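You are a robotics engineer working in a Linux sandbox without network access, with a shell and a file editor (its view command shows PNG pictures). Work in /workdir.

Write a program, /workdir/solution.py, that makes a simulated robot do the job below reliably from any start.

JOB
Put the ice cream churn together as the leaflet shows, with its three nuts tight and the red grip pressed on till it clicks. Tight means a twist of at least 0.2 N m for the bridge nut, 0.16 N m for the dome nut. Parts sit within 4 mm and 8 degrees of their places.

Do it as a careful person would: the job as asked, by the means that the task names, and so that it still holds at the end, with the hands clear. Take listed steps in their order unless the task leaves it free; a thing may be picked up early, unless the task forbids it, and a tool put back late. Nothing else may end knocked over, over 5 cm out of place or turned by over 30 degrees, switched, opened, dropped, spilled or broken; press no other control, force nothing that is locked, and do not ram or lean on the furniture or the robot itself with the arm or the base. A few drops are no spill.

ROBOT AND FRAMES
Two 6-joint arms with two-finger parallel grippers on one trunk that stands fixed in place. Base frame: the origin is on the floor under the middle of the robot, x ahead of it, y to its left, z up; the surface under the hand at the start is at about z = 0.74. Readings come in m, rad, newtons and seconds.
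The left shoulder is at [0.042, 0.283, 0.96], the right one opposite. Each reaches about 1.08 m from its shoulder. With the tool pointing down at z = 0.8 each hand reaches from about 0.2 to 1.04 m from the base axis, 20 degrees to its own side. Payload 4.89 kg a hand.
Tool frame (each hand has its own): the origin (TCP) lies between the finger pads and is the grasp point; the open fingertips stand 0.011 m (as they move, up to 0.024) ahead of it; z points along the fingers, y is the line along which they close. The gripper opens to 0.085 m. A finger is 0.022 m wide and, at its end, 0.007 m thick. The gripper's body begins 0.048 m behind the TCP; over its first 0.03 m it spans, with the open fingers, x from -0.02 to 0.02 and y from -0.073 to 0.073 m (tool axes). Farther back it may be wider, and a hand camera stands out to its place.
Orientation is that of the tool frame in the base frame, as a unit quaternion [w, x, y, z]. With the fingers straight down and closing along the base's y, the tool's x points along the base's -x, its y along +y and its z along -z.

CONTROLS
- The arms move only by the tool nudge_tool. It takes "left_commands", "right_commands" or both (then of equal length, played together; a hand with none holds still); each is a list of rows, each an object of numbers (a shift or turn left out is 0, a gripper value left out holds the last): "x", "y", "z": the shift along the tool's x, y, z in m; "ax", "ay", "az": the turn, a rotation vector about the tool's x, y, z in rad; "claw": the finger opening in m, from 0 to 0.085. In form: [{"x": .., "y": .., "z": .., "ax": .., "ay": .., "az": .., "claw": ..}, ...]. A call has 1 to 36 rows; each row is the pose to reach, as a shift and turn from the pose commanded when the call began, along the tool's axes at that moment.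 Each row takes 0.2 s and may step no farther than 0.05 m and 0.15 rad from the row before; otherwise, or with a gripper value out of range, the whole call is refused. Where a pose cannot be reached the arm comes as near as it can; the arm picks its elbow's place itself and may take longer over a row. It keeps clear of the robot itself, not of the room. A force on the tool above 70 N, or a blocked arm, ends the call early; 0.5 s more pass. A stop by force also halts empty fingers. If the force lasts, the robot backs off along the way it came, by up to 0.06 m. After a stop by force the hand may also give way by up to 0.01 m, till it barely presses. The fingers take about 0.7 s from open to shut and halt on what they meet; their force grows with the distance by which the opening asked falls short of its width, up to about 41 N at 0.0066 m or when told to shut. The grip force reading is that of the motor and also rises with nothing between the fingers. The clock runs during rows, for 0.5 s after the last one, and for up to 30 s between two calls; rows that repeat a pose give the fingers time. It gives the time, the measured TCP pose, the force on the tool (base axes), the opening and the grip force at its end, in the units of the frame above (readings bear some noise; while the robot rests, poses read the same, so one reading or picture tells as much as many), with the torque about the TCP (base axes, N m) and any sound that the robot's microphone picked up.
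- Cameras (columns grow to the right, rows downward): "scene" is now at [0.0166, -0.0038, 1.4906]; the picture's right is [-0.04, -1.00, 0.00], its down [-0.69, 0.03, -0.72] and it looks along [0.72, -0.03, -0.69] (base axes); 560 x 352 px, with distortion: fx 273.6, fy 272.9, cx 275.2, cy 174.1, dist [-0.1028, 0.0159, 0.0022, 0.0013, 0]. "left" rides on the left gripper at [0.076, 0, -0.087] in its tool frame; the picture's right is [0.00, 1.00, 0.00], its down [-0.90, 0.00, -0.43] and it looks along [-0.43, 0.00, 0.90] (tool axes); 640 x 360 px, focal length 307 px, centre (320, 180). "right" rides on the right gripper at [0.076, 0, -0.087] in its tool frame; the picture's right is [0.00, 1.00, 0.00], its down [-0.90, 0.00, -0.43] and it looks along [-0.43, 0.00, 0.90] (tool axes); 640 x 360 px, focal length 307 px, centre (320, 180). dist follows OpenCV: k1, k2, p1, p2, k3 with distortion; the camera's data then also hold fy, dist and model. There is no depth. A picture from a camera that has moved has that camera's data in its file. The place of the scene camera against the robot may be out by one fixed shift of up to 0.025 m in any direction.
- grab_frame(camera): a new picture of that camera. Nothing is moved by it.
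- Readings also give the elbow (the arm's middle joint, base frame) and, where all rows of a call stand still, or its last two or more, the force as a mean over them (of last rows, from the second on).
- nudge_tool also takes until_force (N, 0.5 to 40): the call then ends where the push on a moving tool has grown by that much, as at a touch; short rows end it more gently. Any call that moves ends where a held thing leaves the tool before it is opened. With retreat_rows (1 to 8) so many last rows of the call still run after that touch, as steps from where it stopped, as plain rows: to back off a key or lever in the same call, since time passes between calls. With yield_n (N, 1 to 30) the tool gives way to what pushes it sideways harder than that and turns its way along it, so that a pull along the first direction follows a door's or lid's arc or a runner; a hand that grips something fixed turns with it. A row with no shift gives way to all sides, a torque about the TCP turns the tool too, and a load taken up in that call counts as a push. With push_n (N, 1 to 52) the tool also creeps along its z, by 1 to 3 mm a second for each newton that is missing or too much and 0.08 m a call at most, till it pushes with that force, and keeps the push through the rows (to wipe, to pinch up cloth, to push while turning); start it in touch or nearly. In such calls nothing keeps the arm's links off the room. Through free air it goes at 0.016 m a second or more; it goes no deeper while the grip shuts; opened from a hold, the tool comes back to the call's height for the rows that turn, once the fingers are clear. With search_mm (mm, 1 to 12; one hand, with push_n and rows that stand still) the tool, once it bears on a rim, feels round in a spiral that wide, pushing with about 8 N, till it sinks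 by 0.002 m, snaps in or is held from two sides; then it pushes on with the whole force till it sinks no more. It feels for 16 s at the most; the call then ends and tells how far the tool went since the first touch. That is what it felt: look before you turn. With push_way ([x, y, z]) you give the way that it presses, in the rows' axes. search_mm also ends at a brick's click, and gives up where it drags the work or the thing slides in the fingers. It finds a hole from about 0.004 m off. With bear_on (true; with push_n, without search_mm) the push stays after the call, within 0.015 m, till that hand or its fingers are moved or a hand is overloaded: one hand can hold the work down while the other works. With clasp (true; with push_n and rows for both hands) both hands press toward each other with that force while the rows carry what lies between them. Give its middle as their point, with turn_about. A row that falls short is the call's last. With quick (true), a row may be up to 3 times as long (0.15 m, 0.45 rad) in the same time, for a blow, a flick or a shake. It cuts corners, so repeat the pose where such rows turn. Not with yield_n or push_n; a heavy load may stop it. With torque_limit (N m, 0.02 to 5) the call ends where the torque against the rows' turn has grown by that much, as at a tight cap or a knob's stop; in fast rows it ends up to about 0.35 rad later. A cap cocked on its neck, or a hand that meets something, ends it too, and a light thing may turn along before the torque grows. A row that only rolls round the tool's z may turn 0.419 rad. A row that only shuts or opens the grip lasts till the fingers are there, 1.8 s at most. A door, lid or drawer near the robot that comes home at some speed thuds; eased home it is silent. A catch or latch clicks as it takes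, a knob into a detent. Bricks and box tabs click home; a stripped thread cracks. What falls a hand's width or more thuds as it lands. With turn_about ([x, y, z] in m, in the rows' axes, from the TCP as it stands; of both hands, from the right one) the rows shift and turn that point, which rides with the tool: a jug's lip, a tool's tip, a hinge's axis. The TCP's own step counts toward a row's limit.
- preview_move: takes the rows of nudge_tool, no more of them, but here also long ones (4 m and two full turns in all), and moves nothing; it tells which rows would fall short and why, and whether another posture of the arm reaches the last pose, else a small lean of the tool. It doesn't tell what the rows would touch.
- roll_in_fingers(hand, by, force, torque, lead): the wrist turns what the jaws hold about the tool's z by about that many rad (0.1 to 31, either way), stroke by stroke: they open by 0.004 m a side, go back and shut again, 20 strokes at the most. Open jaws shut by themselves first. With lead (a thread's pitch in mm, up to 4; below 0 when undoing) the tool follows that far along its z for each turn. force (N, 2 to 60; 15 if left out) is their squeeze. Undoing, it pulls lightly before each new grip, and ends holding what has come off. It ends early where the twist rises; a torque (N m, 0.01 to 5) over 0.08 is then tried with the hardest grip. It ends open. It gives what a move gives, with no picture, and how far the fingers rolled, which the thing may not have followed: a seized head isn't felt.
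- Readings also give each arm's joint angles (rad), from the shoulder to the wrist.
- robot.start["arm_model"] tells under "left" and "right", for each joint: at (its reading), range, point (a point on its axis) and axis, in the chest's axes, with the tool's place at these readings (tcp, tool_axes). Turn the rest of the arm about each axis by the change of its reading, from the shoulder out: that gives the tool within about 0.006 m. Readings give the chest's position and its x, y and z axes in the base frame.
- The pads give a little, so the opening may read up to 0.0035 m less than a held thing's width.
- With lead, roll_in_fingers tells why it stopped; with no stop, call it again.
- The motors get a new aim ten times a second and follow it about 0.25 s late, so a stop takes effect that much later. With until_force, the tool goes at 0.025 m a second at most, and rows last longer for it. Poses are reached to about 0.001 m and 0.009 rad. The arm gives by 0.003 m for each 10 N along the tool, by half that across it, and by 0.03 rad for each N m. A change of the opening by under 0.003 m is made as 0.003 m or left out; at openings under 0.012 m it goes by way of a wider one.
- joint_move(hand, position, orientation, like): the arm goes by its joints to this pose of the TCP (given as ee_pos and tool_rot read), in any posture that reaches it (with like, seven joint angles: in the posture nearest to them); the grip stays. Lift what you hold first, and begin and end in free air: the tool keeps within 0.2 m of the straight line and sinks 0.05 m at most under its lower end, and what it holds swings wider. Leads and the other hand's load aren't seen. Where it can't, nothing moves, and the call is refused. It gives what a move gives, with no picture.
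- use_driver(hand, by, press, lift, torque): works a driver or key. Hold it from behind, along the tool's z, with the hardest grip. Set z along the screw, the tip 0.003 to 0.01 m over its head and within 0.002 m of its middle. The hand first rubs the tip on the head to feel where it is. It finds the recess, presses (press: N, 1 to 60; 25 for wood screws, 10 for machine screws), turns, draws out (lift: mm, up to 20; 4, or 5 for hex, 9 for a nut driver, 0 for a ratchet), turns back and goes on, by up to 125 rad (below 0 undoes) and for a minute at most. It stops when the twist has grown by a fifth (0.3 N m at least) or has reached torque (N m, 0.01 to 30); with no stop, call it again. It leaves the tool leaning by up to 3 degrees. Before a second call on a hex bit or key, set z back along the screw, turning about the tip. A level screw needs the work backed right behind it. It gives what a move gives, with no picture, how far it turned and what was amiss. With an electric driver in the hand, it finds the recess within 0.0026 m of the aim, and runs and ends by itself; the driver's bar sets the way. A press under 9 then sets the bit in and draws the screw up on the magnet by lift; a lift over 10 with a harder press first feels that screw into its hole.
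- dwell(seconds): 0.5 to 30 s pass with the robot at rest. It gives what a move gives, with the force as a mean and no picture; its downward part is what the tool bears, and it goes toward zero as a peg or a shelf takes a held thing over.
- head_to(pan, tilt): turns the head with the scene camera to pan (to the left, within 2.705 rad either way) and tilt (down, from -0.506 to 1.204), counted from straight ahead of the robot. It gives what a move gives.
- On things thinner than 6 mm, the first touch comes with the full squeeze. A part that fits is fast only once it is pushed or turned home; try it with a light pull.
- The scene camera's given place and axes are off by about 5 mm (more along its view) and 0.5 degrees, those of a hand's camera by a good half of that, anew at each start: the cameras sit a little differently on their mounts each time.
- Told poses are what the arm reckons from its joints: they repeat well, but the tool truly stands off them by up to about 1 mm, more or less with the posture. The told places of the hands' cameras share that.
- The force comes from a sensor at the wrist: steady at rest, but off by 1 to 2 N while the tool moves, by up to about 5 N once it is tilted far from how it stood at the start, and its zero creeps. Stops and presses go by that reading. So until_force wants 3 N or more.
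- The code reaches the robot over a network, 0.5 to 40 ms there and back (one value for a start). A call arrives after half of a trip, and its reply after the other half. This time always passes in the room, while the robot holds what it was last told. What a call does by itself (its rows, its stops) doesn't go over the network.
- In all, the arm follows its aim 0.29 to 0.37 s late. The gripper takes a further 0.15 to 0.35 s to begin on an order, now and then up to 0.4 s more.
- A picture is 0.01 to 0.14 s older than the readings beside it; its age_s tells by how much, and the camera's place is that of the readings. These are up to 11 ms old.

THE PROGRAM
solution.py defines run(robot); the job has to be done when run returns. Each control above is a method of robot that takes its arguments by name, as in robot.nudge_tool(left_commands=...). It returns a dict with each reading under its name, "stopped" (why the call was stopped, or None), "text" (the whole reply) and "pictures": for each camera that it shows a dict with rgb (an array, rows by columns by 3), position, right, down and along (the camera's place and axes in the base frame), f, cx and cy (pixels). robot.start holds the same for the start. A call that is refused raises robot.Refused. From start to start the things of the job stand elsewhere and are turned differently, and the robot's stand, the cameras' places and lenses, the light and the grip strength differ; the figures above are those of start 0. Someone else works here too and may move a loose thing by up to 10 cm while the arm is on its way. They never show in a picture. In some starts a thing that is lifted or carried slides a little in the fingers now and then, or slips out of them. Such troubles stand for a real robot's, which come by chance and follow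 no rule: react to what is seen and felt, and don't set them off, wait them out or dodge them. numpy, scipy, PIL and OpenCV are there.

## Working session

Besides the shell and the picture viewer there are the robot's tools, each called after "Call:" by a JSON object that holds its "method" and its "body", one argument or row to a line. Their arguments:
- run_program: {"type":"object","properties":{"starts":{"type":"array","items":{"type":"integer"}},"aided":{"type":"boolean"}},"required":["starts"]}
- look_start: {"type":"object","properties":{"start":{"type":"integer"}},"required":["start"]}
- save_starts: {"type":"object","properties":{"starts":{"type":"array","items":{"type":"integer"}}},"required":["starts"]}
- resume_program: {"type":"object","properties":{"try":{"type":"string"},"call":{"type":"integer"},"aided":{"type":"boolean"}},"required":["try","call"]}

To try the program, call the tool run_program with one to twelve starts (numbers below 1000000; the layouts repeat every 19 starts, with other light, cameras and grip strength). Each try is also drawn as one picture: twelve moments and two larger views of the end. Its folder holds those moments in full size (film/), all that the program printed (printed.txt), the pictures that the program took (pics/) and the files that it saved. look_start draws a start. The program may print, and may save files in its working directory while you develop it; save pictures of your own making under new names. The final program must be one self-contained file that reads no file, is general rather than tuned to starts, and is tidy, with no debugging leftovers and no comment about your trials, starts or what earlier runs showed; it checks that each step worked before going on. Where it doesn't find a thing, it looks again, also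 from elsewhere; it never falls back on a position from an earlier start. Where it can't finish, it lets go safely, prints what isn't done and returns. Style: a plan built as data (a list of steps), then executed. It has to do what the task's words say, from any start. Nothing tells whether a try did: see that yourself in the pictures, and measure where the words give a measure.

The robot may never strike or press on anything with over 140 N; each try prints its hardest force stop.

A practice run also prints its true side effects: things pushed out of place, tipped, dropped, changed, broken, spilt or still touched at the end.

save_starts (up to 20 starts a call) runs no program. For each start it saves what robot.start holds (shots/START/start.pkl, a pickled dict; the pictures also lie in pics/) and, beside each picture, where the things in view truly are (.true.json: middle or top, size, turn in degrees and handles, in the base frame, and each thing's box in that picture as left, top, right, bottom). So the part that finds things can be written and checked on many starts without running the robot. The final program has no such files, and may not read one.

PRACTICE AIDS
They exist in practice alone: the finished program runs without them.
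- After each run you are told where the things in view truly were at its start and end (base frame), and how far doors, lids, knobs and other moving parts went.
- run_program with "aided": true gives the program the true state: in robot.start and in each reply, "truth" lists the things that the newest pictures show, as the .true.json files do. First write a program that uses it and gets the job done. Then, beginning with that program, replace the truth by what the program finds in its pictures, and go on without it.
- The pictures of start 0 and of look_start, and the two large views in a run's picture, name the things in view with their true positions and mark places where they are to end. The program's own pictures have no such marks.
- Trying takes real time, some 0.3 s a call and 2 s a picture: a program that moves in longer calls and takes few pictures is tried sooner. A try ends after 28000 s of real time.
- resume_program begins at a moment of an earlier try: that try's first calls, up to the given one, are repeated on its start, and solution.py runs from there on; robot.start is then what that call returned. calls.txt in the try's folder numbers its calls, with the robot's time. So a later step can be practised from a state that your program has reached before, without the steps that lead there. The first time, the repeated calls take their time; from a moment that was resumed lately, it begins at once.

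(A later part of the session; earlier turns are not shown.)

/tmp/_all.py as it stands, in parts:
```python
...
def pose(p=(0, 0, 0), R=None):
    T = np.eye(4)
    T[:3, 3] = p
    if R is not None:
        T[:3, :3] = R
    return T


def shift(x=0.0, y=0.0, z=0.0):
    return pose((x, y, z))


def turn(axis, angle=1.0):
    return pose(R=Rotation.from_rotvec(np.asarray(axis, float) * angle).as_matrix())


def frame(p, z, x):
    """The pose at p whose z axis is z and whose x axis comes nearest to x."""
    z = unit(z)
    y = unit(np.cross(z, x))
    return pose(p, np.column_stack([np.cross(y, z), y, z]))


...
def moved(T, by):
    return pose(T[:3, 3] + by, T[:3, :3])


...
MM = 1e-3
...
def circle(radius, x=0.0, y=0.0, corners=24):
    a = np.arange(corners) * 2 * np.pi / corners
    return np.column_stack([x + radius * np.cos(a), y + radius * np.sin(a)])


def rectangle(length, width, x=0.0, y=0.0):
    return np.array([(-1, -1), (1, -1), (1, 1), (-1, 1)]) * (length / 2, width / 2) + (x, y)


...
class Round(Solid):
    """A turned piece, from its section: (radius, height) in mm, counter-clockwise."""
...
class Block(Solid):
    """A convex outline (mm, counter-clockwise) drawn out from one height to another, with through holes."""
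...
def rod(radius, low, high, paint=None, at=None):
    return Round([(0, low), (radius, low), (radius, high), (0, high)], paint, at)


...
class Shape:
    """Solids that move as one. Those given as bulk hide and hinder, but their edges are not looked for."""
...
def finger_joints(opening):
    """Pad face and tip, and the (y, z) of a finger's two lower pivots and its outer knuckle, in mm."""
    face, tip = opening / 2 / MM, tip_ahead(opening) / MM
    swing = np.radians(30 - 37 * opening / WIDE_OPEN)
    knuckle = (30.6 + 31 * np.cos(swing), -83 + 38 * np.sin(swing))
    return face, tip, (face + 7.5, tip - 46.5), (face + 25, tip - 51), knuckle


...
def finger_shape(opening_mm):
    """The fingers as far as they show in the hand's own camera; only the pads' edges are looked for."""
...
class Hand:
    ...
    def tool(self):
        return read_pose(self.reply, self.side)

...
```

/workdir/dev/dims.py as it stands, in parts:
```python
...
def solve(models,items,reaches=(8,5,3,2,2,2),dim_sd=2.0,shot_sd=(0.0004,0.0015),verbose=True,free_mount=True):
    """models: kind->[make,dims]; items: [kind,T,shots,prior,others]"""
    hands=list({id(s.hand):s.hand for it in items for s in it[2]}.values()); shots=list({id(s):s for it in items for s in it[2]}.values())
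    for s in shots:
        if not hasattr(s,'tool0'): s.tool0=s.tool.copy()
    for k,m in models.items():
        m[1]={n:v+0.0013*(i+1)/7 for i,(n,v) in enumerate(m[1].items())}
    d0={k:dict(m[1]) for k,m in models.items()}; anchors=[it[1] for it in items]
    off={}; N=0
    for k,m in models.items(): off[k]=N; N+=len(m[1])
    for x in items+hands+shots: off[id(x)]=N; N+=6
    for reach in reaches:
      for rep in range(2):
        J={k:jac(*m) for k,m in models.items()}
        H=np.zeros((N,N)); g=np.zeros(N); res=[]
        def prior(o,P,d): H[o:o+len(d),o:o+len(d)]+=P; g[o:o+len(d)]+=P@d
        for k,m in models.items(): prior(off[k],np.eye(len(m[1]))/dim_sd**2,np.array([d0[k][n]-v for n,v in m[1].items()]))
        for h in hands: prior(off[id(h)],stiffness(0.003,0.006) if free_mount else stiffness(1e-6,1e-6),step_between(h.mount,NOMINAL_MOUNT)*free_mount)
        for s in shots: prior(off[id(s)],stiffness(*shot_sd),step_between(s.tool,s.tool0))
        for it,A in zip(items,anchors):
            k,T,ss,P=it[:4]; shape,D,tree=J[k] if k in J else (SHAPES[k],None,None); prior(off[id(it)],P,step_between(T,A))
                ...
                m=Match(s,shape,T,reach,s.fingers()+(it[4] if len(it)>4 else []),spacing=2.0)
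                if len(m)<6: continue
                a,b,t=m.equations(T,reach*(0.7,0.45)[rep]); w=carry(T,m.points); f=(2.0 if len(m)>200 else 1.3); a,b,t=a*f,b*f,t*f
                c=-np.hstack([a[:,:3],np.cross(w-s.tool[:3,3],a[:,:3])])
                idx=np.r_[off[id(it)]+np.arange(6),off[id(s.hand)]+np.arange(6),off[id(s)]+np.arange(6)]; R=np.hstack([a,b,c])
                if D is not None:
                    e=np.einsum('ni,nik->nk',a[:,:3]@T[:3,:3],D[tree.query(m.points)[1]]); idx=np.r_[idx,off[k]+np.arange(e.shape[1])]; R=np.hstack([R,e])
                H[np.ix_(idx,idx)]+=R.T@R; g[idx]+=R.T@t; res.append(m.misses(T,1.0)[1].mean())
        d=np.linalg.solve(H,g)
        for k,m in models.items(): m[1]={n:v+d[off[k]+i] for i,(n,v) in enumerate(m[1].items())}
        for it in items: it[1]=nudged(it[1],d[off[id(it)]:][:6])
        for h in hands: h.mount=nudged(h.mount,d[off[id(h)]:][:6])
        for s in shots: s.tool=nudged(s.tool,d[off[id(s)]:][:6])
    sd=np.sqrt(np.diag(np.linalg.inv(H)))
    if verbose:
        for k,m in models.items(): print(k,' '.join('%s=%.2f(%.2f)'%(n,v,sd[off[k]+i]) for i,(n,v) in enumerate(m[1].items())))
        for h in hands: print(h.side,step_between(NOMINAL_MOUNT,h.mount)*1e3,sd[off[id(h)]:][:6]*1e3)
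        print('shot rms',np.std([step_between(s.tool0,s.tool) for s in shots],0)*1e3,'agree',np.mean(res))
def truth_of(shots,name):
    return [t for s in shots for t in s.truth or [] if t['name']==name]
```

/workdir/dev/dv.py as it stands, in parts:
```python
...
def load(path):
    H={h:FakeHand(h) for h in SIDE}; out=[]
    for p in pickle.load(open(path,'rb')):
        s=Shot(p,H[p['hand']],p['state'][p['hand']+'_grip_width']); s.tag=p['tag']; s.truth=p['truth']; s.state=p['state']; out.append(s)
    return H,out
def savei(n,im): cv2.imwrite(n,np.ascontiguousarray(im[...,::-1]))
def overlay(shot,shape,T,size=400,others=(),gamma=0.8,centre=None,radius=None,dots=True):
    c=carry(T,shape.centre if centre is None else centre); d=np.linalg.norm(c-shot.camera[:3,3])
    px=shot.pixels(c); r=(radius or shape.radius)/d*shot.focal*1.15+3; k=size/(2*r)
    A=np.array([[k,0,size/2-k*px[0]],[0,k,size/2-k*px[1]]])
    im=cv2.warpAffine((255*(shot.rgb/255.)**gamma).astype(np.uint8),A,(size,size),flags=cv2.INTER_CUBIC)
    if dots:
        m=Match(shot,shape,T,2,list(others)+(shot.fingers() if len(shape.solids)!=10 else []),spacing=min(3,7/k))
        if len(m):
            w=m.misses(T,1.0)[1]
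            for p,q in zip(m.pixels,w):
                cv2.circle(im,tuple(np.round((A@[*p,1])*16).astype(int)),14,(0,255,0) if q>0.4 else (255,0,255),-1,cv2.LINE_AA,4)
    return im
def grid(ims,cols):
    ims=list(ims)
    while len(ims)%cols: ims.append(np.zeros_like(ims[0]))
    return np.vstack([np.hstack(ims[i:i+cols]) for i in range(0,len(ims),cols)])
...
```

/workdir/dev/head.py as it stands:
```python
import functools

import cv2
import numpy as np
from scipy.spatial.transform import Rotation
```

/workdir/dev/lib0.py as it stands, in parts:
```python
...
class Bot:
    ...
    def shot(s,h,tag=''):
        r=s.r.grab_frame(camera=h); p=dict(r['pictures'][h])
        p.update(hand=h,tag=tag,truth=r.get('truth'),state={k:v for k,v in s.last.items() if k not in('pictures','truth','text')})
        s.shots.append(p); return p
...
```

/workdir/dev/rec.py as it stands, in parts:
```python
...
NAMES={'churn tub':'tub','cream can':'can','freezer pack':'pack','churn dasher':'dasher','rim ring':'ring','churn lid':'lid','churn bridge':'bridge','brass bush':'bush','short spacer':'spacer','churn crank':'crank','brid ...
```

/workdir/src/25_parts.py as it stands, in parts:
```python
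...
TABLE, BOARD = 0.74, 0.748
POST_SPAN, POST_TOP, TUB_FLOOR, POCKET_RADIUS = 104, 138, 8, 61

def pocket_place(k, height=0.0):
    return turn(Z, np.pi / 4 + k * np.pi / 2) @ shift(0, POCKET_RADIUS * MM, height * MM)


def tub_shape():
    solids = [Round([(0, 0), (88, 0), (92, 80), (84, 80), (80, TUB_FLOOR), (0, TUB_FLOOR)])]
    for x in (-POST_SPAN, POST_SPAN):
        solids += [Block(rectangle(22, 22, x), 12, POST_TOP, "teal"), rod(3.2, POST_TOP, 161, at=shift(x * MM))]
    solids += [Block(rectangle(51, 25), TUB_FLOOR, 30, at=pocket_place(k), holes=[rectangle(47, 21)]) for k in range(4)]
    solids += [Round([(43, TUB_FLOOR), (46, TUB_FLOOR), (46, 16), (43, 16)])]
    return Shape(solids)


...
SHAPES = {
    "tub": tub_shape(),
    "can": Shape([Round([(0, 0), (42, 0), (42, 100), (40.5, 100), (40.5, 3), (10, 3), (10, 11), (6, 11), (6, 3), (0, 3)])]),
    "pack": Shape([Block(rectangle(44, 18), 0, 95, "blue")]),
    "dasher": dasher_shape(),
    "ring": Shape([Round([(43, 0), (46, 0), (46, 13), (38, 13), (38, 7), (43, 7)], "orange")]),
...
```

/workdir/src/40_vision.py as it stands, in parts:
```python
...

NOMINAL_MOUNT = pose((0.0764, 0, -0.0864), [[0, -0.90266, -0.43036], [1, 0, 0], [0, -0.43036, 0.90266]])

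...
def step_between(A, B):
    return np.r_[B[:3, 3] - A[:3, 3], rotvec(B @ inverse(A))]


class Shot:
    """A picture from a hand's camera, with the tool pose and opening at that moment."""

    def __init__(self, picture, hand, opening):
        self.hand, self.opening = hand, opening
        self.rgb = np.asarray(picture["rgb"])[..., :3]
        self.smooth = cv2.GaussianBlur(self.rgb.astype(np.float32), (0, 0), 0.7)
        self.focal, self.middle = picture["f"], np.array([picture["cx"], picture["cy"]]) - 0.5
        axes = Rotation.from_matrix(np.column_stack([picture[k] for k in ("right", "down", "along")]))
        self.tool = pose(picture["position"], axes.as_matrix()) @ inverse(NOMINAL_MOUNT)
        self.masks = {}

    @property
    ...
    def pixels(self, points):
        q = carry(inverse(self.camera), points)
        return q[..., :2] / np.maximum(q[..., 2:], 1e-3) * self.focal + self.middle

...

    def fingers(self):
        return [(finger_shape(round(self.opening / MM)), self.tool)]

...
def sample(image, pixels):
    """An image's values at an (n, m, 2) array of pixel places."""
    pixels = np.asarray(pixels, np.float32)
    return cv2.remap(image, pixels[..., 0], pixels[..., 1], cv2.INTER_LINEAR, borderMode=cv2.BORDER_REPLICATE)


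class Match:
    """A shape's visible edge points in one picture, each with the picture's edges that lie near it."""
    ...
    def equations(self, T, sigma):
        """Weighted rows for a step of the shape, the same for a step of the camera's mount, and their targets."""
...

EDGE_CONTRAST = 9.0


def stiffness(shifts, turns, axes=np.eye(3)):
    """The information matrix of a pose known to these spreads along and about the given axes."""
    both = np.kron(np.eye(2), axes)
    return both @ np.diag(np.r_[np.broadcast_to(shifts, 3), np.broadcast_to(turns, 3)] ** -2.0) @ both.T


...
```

View /workdir/v/a.png

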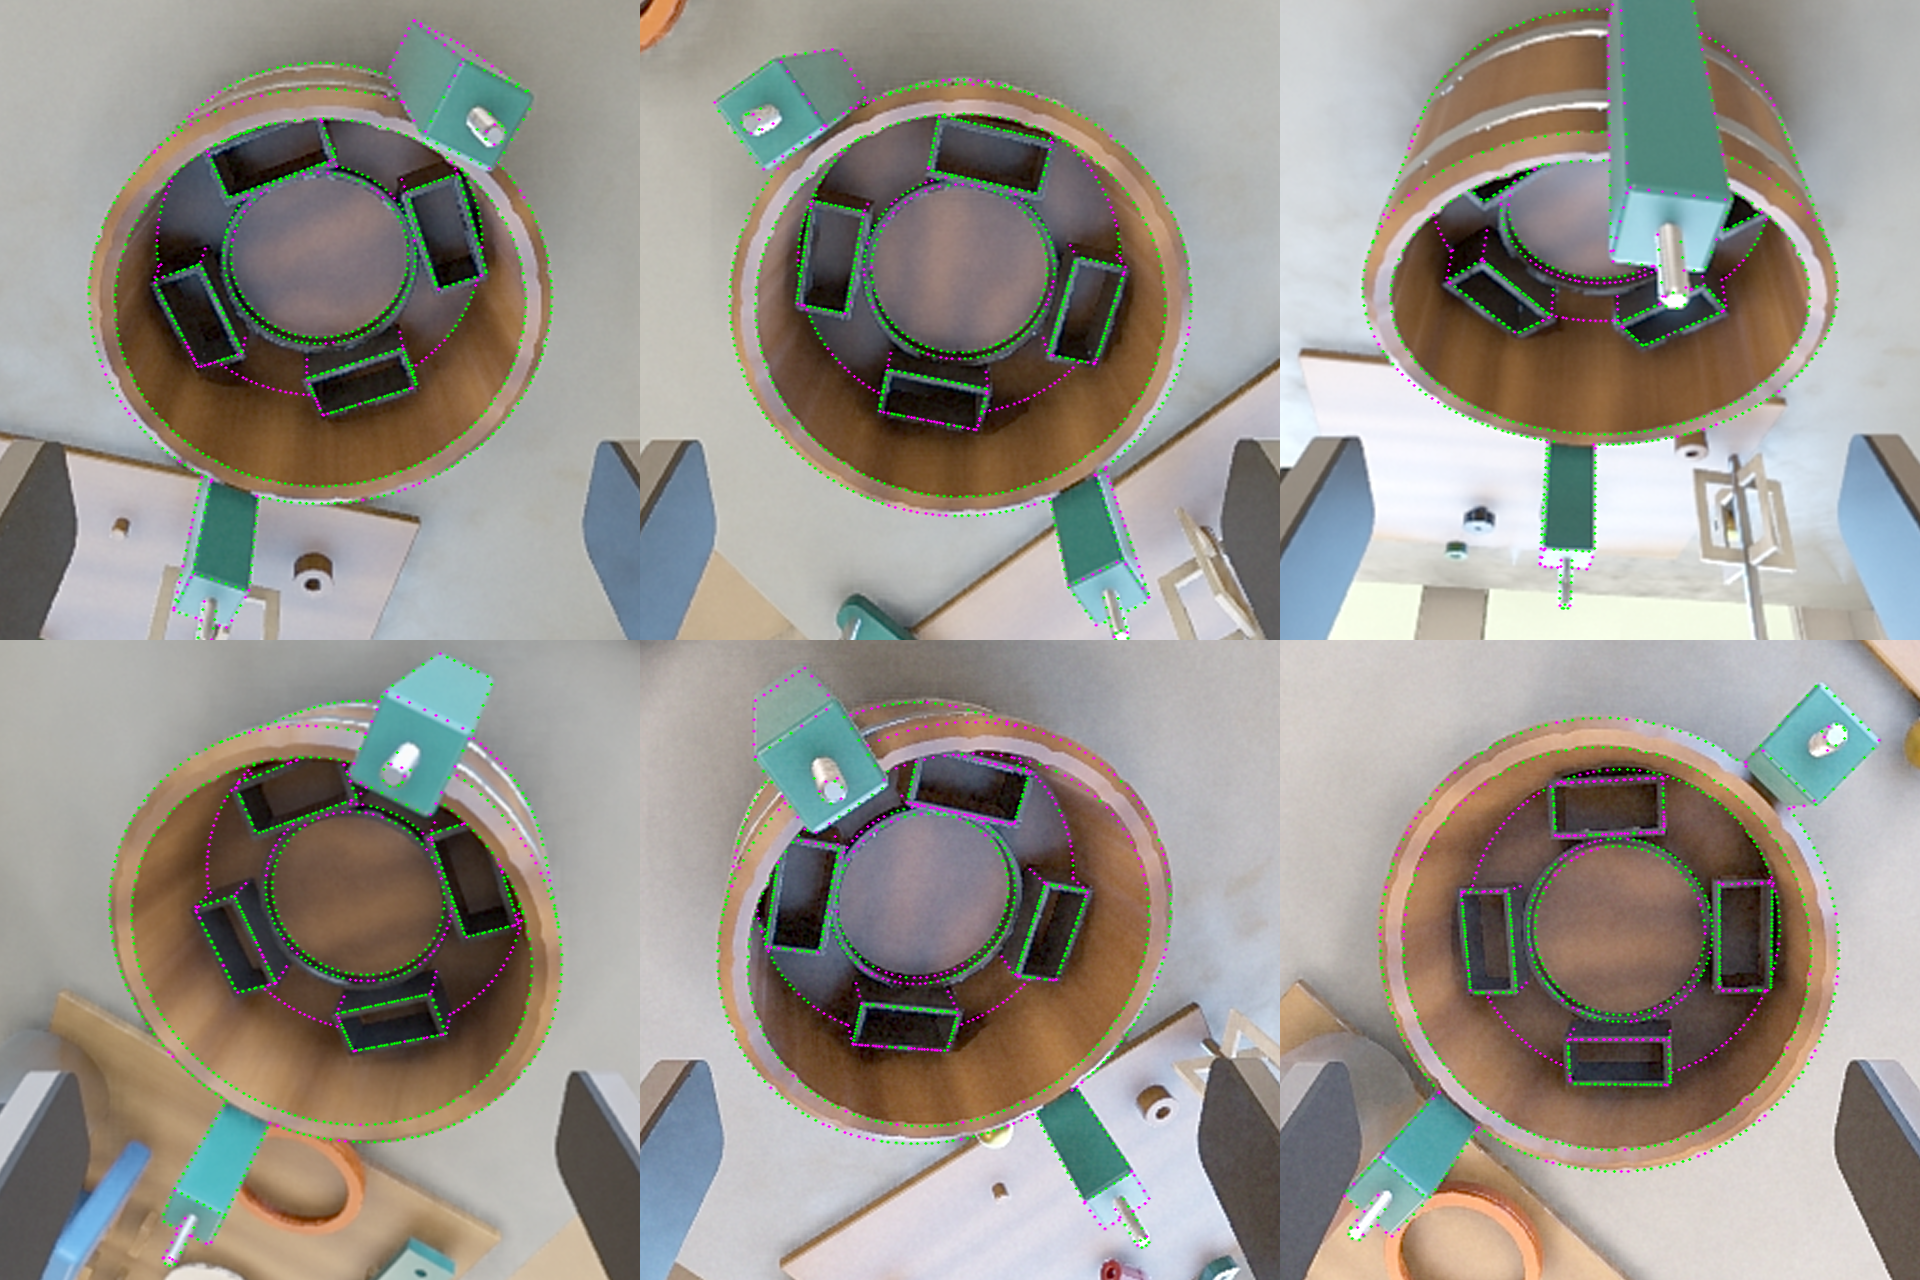

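```bash
cd /workdir && cat > /tmp/a.py <<'E'
exec(open('/workdir/dev/dims.py').read())
ims=[]
for r,idx in (('006_start12',(7,11)),('006_start15',(7,44))):
    H,S=load(f'/workdir/runs/{r}/shots.pkl')
    for i in idx:
        s=S[i]; im=(255*(s.rgb/255.)**0.6).astype(np.uint8)
        a=np.hstack([im[205:360,90:230],im[205:360,410:550]]); ims.append(cv2.resize(a,None,fx=3.4,fy=3.4,interpolation=cv2.INTER_CUBIC)); print(s.opening,s.focal)
savei('v/a.png',grid(ims,2))
E
time python3 /tmp/a.py
```

```text
0.0852 307.4
0.0852 307.4
0.0853 307.4
0.0853 307.4
real	0m1.179s
user	0m0.987s
sys	0m0.395s
```

View /workdir/v/a.png

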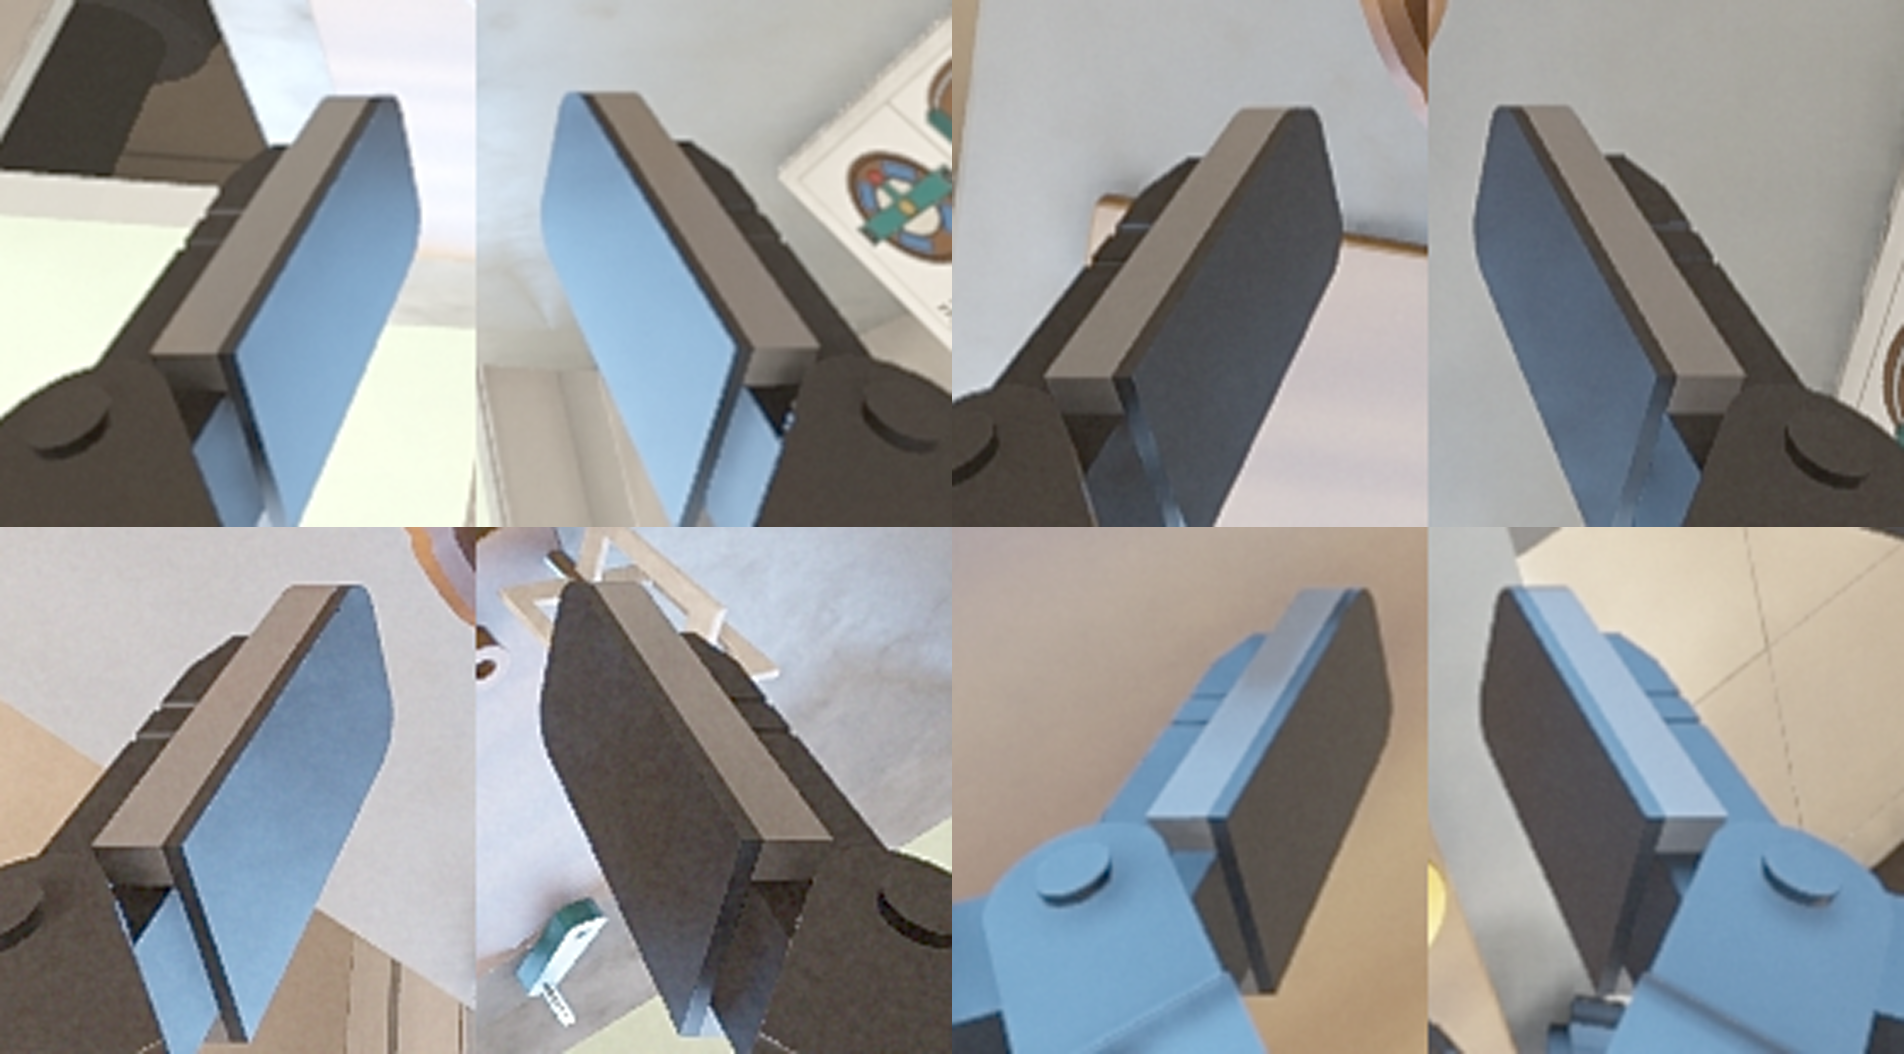

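```bash
cd /workdir && python3 - <<'E'
import re
p='src/40_vision.py'; s=open(p).read()
s=s.replace('''        self.masks = {}
''','''        self.masks, self.grains = {}, {}
''',1)
s=s.replace('''    def fingers(self):''','''    def grain(self, blur):
        if blur not in self.grains:
            self.grains[blur] = cv2.GaussianBlur(grain_of(self.smooth), (0, 0), blur).astype(np.float16)
        return self.grains[blur].astype(np.float32)

    def fingers(self):''',1)
s=s.replace('''class Shot:''','''def grain_of(image):
    """The run of an image's edges: at each pixel the doubled angle of its slope, as a vector of length 0 to 1."""
    across, down = (cv2.Sobel(image, cv2.CV_32F, *order, scale=1 / 8) for order in ((1, 0), (0, 1)))
    xx, yy, xy = ((a * b).sum(-1) for a, b in ((across, across), (down, down), (across, down)))
    return np.dstack([xx - yy, 2 * xy]) / (xx + yy + EDGE_CONTRAST ** 2)[..., None]


def doubled(normals):
    return np.stack([normals[..., 0] ** 2 - normals[..., 1] ** 2, 2 * normals[..., 0] * normals[..., 1]], -1)


class Shot:''',1)
s=s.replace('''

EDGE_CONTRAST = 9.0
''','''
    def scan(self, poses, blur):
        """For each of many poses near the one matched, how well the picture's edges run along the shape's."""
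        world = self.points @ poses[:, :3, :3].transpose(0, 2, 1) + poses[:, None, :3, 3]
        return (sample(self.shot.grain(blur), self.shot.pixels(world)) * doubled(self.normals)).sum((1, 2))
''',1)
s=s.replace('''NOMINAL_MOUNT = ''','''EDGE_CONTRAST = 9.0
NOMINAL_MOUNT = ''',1)
open(p,'w').write(s)
p='dev/dims.py'; s=open(p).read()
s=s.replace('''        d=np.linalg.solve(H,g)
''','''        for s in shots:
            if s.opening<0.084: continue
            shape,D,tree=J['pads'] if 'pads' in J else (finger_shape(85),None,None)
            m=Match(s,shape,s.tool,min(reach,2),spacing=3.0)
            a,b,t=m.equations(s.tool,1.0); idx=off[id(s.hand)]+np.arange(6); R=b
            if D is not None:
                e=np.einsum('ni,nik->nk',a[:,:3]@s.tool[:3,:3],D[tree.query(m.points)[1]]); idx=np.r_[idx,off['pads']+np.arange(e.shape[1])]; R=np.hstack([R,e])
            H[np.ix_(idx,idx)]+=R.T@R; g[idx]+=R.T@t
        d=np.linalg.solve(H,g)
''',1)
s+='''
def pads_shape(w=22,t0=1.3,t1=7.5,tip=10.8,ln=37.5,face=42.6):
    _, _, inner, outer, knuckle = finger_joints(0.085)
    pads, links = [], []
    for at in (np.eye(4), turn(Z, np.pi)):
        pads += [Block(rectangle(w, t0, 0, face + t0/2), tip - ln, tip, at=at),Block(rectangle(w, t1-t0, 0, face + (t0+t1)/2), tip - ln, tip, at=at)]
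        links.append(Block(rectangle(12, 6, 0, 42.6 + 10), 10.8 - 45, 10.8 - 5, at=at))
        for a, b, width in ((inner, outer, 26), (outer, knuckle, 26), (inner, (12.7, -79), 38)):
            start, run = np.array([0, *a]), np.array([0, *b]) - (0, *a)
            links.append(Block(rectangle(width, 11), -5, np.linalg.norm(run) + 5, at=at @ frame(start * MM, run, X)))
    return Shape(pads, links)
def rough_mount(shots,shape):
    h=shots[0].hand
    for span,blur in ((12,2.0),(3,0.7)):
        g=np.linspace(-span,span,13)*MM; steps=np.stack(np.meshgrid(g,g,g),-1).reshape(-1,3)
        P=np.array([pose(d) for d in steps]); sc=0
        for s in shots: sc=sc+Match(s,shape,s.tool,1,spacing=4).scan(s.tool@P,blur)
        h.mount=moved(h.mount,-steps[sc.argmax()])
'''
open(p,'w').write(s)
E
cat > /tmp/a.py <<'E'
exec(open('/workdir/dev/dims.py').read())
def tub(r0,r1,h,ri1,ri0,fl,pl,pw,span,pb,pt,sr,st,pr,ol,ow,il,iw,ph,si,so,sh):
    solids = [Round([(0, 0), (r0, 0), (r1, h), (ri1, h), (ri0, fl), (0, fl)])]
    for x in (-span, span):
        solids += [Block(rectangle(pl, pw, x), pb, pt, "teal"), rod(sr, pt, st, at=shift(x * MM))]
    solids += [Block(rectangle(ol, ow), fl, ph, at=turn(Z, np.pi / 4 + k * np.pi / 2) @ shift(0, pr * MM), holes=[rectangle(il, iw)]) for k in range(4)]
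    solids += [Round([(si, fl), (so, fl), (so, sh), (si, sh)])]
    return Shape(solids)
M={'pads':[pads_shape,dict(w=22,t0=1.3,t1=7.5,ln=37.5,tip=10.8)],'tub':[tub,dict(r0=89,r1=92,h=84,ri1=82,ri0=79,fl=10,pl=22.4,pw=23.5,span=103.5,pb=24,pt=138,sr=3.,st=160,pr=61,ol=52,ow=25,il=47,iw=21,ph=35,si=43,so=46,sh=16)]}
items=[]
for r in ('004_start10','006_start12','006_start15'):
    H,S=load(f'/workdir/runs/{r}/shots.pkl'); S=[s for s in S if s.tag=='tub']; t=truth_of(S,'churn tub')[0]
    for h in H.values(): rough_mount([s for s in S if s.hand is h],pads_shape()); print(step_between(NOMINAL_MOUNT,h.mount)*1e3)
    T=pose((*t['centre'][:2],.74))@turn(Z,np.radians(t['yaw']))
    items.append(['tub',T,S,stiffness((.0005,.0005,.0002),(.0003,.0003,.005))])
solve(M,items,reaches=(8,5,3,2,2,1.5,1.5))
sh=pads_shape(**M['pads'][1])
savei('v/a.png',grid([overlay(it[2][i],sh,it[2][i].tool,600,centre=np.array([0,0.045*(1 if i==1 else -1),-0.01]),radius=0.022,gamma=0.6) for it in items for i in (1,-1)],3))
E
sed -i 's/list(others)+(shot.fingers() if len(shape.solids)!=10 else \[\])/list(others)+(shot.fingers() if not np.allclose(T,shot.tool) else [])/' dev/dv.py
time python3 /tmp/a.py
```

```text
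[-0.5 -2.  -1.   0.   0.   0. ]
[ 2.  -0.5 -6.   0.   0.   0. ]
[-0.5 -0.5  2.   0.   0.   0. ]
[-0.5  2.5  4.   0.   0.   0. ]
[-6.5  1.   4.   0.   0.   0. ]
[-0.5 -1.  -4.5  0.   0.   0. ]
pads w=21.84(0.04) t0=1.50(0.02) t1=6.63(0.02) ln=37.26(0.06) tip=10.60(0.32)
tub r0=89.00(0.11) r1=91.93(0.08) h=85.08(0.20) ri1=81.77(0.07) ri0=78.68(0.10) fl=14.39(0.35) pl=22.41(0.07) pw=23.15(0.07) span=103.14(0.08) pb=25.78(0.35) pt=139.69(0.22) sr=2.56(0.04) st=160.88(0.25) pr=60.83(0.06) ol=49.82(0.10) ow=23.39(0.07) il=49.60(0.11) iw=23.34(0.07) ph=35.77(0.21) si=42.99(0.06) so=46.59(0.07) sh=14.96(0.23)
left [-0.412 -2.003 -0.758 -0.988 -4.239  1.229] [0.064 0.106 0.332 0.627 0.758 0.784]
right [ 1.972 -0.35  -6.218  3.096 -0.946 -0.173] [0.065 0.107 0.332 0.603 0.719 0.774]
left [-0.94  -1.179  1.605 -5.578  2.159  0.039] [0.073 0.128 0.331 0.756 0.903 0.966]
right [-0.856  3.393  3.793  4.353  3.003  6.934] [0.074 0.122 0.333 0.726 0.928 0.943]
left [-6.298  0.695  3.995 -4.323 -3.991  0.893] [0.068 0.124 0.328 0.755 0.875 0.932]
right [-0.77   0.128 -4.739  5.107  1.582  5.294] [0.08  0.138 0.332 0.789 0.909 0.998]
shot rms [0.24  0.095 0.352 0.988 1.388 0.464] agree 0.5905842169763948
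real	0m21.714s
user	0m26.556s
sys	0m0.400s
```

View /workdir/v/a.png

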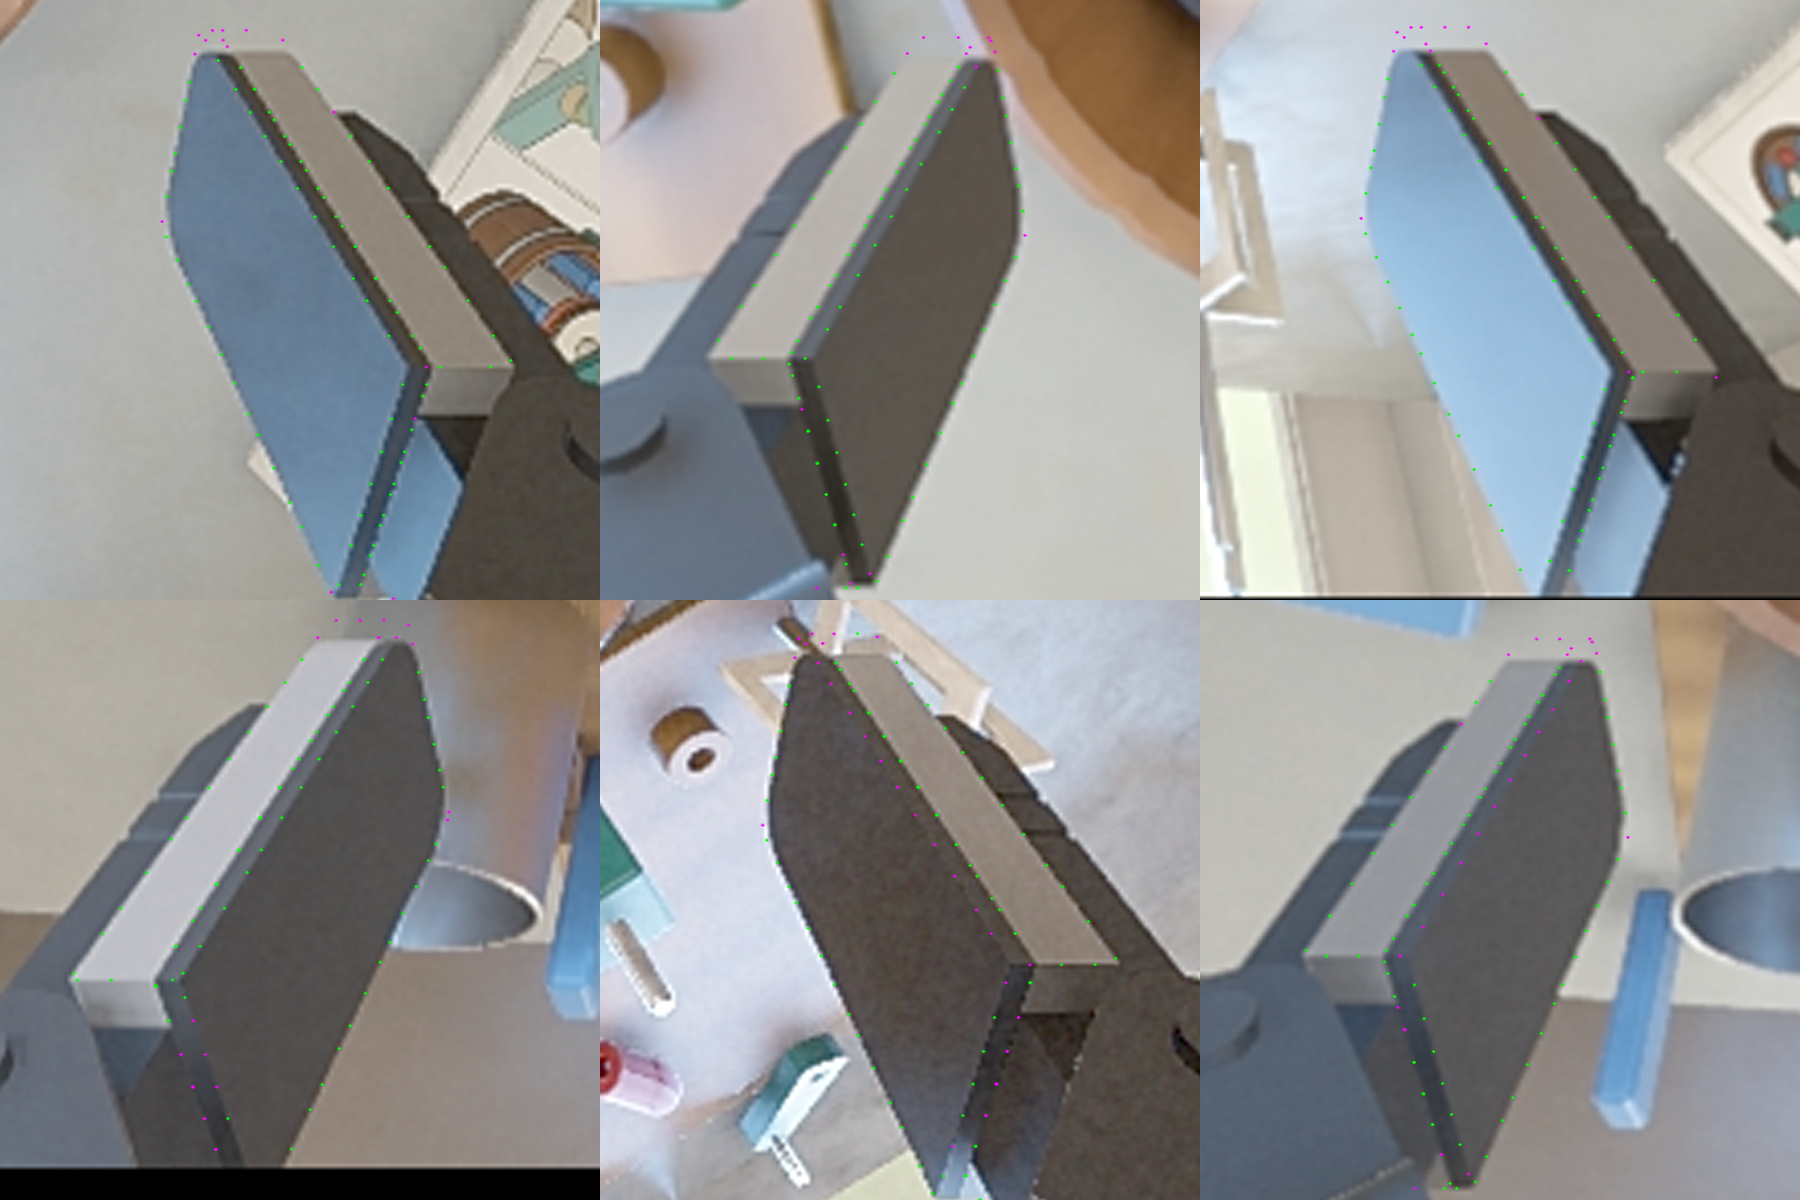

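```bash
cd /workdir && python3 - <<'E'
p='src/30_arm.py'; s=open(p).read()
a=s.index('    pads, links = [], []'); b=s.index('    return Shape(pads, links)')
s=s[:a]+'''    corner = circle(3, corners=12)[:4]
    outline = [(-11, tip - 37.5), (11, tip - 37.5), *(corner + (8, tip - 3)), *(corner[::-1] * (-1, 1) + (-8, tip - 3))]
    pads, links = [], []
    for at in (np.eye(4), turn(Z, np.pi)):
        pads += [Block(outline, face + a, face + b, at=at @ turn(X, np.pi / 2)) for a, b in ((0, 1.5), (1.5, 6.6))]
        links.append(Block(rectangle(13, 6, 0, face + 10), tip - 45, tip - 5, at=at))
        for a, b, width in ((inner, outer, 28), (outer, knuckle, 28), (inner, (12.7, -79), 39)):
            start, run = np.array([0, *a]), np.array([0, *b]) - (0, *a)
            links.append(Block(rectangle(width, 13), -6, np.linalg.norm(run) + 6, at=at @ frame(start * MM, run, X)))
'''+s[b:]
open(p,'w').write(s)
p='src/25_parts.py'; s=open(p).read()
s=s.replace("POST_SPAN, POST_TOP, TUB_FLOOR, POCKET_RADIUS = 104, 138, 8, 61","POST_SPAN, POST_TOP, TUB_FLOOR, POCKET_RADIUS = 103, 140, 10, 61")
a=s.index('    solids = [Round([(0, 0), (88'); b=s.index('    return Shape(solids)')
s=s[:a]+'''    solids = [Round([(0, 0), (89, 0), (92, 85), (81.8, 85), (79, TUB_FLOOR), (0, TUB_FLOOR)])]
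    for x in (-POST_SPAN, POST_SPAN):
        solids += [Block(rectangle(22.8, 23.2, x), 25, POST_TOP, "teal"), rod(2.7, POST_TOP, 161, at=shift(x * MM))]
    solids += [Block(rectangle(52, 26), TUB_FLOOR, 36, at=pocket_place(k), holes=[rectangle(47, 21)]) for k in range(4)]
    solids += [Round([(43, TUB_FLOOR), (46.6, TUB_FLOOR), (46.6, 15), (43, 15)])]
'''+s[b:]
open(p,'w').write(s)
E
cat > /tmp/a.py <<'E'
exec(open('/workdir/dev/dims.py').read())
exec(open('/workdir/dev/rec.py').read())
items=[]; Ms={}
for r in ('004_start10','006_start12','006_start15'):
    H,S=load(f'/workdir/runs/{r}/shots.pkl'); S=[s for s in S if s.tag=='tub']; t=truth_of(S,'churn tub')[0]
    for h in H.values(): rough_mount([s for s in S if s.hand is h],finger_shape(85))
    T=pose((*t['centre'][:2],.74))@turn(Z,np.radians(t['yaw']))
    it=['tub',T,S,stiffness((.003,.003,.0002),(.0003,.0003,.02))]
    solve({},[it],reaches=(8,4,2,1.5)); print(step_between(T,it[1])*1e3)
    Ms[r]={k:h.mount for k,h in H.items()}
pickle.dump(Ms,open('dev/mounts.pkl','wb'))
for r in ('006_start12','006_start15'):
    raw=pickle.load(open(f'/workdir/runs/{r}/shots.pkl','rb'))
    for i,p in enumerate(raw):
        if p['tag'] in SHAPES and p['tag']!='tub' and (raw[i-1]['note'] is not p['note']):
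            c=[t for t in p['truth'] if NAMES.get(t['name'])==p['tag']]
            c.sort(key=lambda t:np.linalg.norm(np.array(t['centre'])-p['note'])); print(r,i,p['tag'],c and {k:v for k,v in c[0].items() if k not in('name','box')})
E
time python3 /tmp/a.py
```

```text
left [-0.6   -1.839 -0.763 -0.011 -3.095  2.079] [0.061 0.106 0.061 0.624 0.729 0.796]
right [ 1.686 -0.388 -6.282  2.653  1.402 -0.211] [0.062 0.106 0.062 0.611 0.69  0.802]
shot rms [0.172 0.095 0.216 0.513 0.632 0.443] agree 0.5833292062787311
[-0.848  0.655 -0.15  -0.012 -0.321 -3.807]
left [-1.111 -1.109  1.625 -4.861  3.197  0.204] [0.07  0.128 0.073 0.757 0.877 0.989]
right [-1.052  3.469  3.792  5.13   4.416  7.206] [0.07  0.122 0.074 0.725 0.9   0.96 ]
shot rms [0.312 0.123 0.421 0.8   0.792 0.582] agree 0.5392564654053229
[-0.203  0.318 -0.291  0.178  0.059  4.8  ]
left [-6.49   0.491  3.956 -5.604 -2.382 -0.343] [0.066 0.122 0.067 0.757 0.859 0.95 ]
right [-1.051  0.026 -4.824  3.901  3.993  5.242] [0.078 0.137 0.078 0.797 0.898 1.025]
shot rms [0.161 0.161 0.283 0.507 0.797 0.351] agree 0.5666881466353844
[ 0.904  0.256 -0.265 -0.019 -0.214 -3.197]
006_start12 14 can {'centre': [0.909, 0.237, 0.798], 'size': [0.084, 0.084, 0.1], 'yaw': 169.0, 'tilt': 0, 'foot_top_z': [0.748, 0.848]}
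006_start12 17 pack {'centre': [0.864, 0.354, 0.795], 'size': [0.044, 0.018, 0.095], 'yaw': -87.0, 'tilt': 0, 'foot_top_z': [0.748, 0.843]}
006_start12 20 pack {'centre': [1.001, 0.407, 0.749], 'size': [0.044, 0.018, 0.095], 'yaw': -68.0, 'tilt': 90, 'foot_top_z': [0.74, 0.758]}
006_start12 23 pack {'centre': [0.776, 0.534, 0.762], 'size': [0.044, 0.018, 0.095], 'yaw': -136.0, 'tilt': 90, 'foot_top_z': [0.74, 0.784]}
006_start12 26 pack {'centre': [0.837, 0.275, 0.795], 'size': [0.044, 0.018, 0.095], 'yaw': -92.0, 'tilt': 0, 'foot_top_z': [0.748, 0.843]}
006_start12 29 dasher {'centre': [0.926, -0.218, 0.836], 'size': [0.072, 0.072, 0.177], 'yaw': 172.0, 'tilt': 0, 'foot_top_z': [0.748, 0.925]}
006_start12 32 ring {'centre': [0.737, 0.204, 0.754], 'size': [0.094, 0.092, 0.013], 'yaw': -31.0, 'tilt': 0, 'foot_top_z': [0.748, 0.761]}
006_start12 35 lid {'centre': [0.734, 0.375, 0.76], 'size': [0.09, 0.09, 0.025], 'yaw': -92.0, 'tilt': 0, 'foot_top_z': [0.748, 0.773]}
006_start12 38 bridge {'centre': [0.639, 0.318, 0.761], 'size': [0.234, 0.034, 0.01], 'yaw': -92.0, 'tilt': 0, 'foot_top_z': [0.756, 0.766]}
006_start12 41 bush {'centre': [0.958, -0.332, 0.752], 'size': [0.026, 0.025, 0.02], 'yaw': -87.0, 'tilt': 90, 'foot_top_z': [0.74, 0.765]}
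006_start12 44 spacer {'centre': [0.721, -0.432, 0.754], 'size': [0.021, 0.021, 0.012], 'yaw': -66.0, 'tilt': 0, 'foot_top_z': [0.748, 0.759]}
006_start12 47 crank {'centre': [0.812, -0.176, 0.764], 'size': [0.078, 0.025, 0.033], 'yaw': -116.0, 'tilt': 0, 'foot_top_z': [0.748, 0.781]}
006_start12 50 nut {'centre': [0.74, -0.347, 0.757], 'size': [0.028, 0.028, 0.018], 'yaw': 150.0, 'tilt': 0, 'foot_top_z': [0.748, 0.766]}
006_start12 52 nut {'centre': [0.607, -0.356, 0.751], 'size': [0.028, 0.028, 0.018], 'yaw': -53.0, 'tilt': 43, 'foot_top_z': [0.732, 0.77]}
006_start12 53 grip []
006_start15 14 can {'centre': [0.872, 0.158, 0.798], 'size': [0.084, 0.084, 0.1], 'yaw': -93.0, 'tilt': 0, 'foot_top_z': [0.748, 0.848]}
006_start15 17 pack {'centre': [0.952, 0.422, 0.787], 'size': [0.044, 0.018, 0.095], 'yaw': -85.0, 'tilt': 0, 'foot_top_z': [0.74, 0.835]}
006_start15 20 pack {'centre': [0.863, 0.284, 0.795], 'size': [0.044, 0.018, 0.095], 'yaw': -91.0, 'tilt': 0, 'foot_top_z': [0.748, 0.843]}
006_start15 23 pack {'centre': [1.037, 0.14, 0.749], 'size': [0.044, 0.018, 0.095], 'yaw': -105.0, 'tilt': 90, 'foot_top_z': [0.74, 0.758]}
006_start15 26 pack {'centre': [0.707, 0.469, 0.762], 'size': [0.044, 0.018, 0.095], 'yaw': -97.0, 'tilt': 90, 'foot_top_z': [0.74, 0.784]}
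006_start15 29 dasher {'centre': [0.935, -0.226, 0.836], 'size': [0.072, 0.072, 0.177], 'yaw': -29.0, 'tilt': 0, 'foot_top_z': [0.748, 0.925]}
006_start15 32 ring {'centre': [0.76, 0.182, 0.754], 'size': [0.094, 0.092, 0.013], 'yaw': -90.0, 'tilt': 0, 'foot_top_z': [0.748, 0.761]}
006_start15 35 lid {'centre': [0.745, 0.33, 0.76], 'size': [0.09, 0.09, 0.025], 'yaw': -90.0, 'tilt': 0, 'foot_top_z': [0.748, 0.773]}
006_start15 38 bridge {'centre': [0.652, 0.27, 0.761], 'size': [0.234, 0.034, 0.01], 'yaw': -90.0, 'tilt': 0, 'foot_top_z': [0.756, 0.766]}
006_start15 41 bush {'centre': [0.644, -0.339, 0.758], 'size': [0.026, 0.025, 0.02], 'yaw': 21.0, 'tilt': 0, 'foot_top_z': [0.748, 0.768]}
006_start15 44 spacer {'centre': [0.648, -0.443, 0.754], 'size': [0.021, 0.021, 0.012], 'yaw': 60.0, 'tilt': 0, 'foot_top_z': [0.748, 0.759]}
006_start15 46 nut {'centre': [0.652, -0.287, 0.757], 'size': [0.028, 0.028, 0.018], 'yaw': 110.0, 'tilt': 0, 'foot_top_z': [0.748, 0.766]}
006_start15 49 nut {'centre': [0.605, -0.239, 0.751], 'size': [0.028, 0.028, 0.018], 'yaw': -81.0, 'tilt': 43, 'foot_top_z': [0.732, 0.77]}
006_start15 52 dome {'centre': [0.788, -0.184, 0.754], 'size': [0.024, 0.024, 0.02], 'yaw': -2.0, 'tilt': 24, 'foot_top_z': [0.74, 0.768]}
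real	0m6.384s
user	0m6.311s
sys	0m0.371s
```

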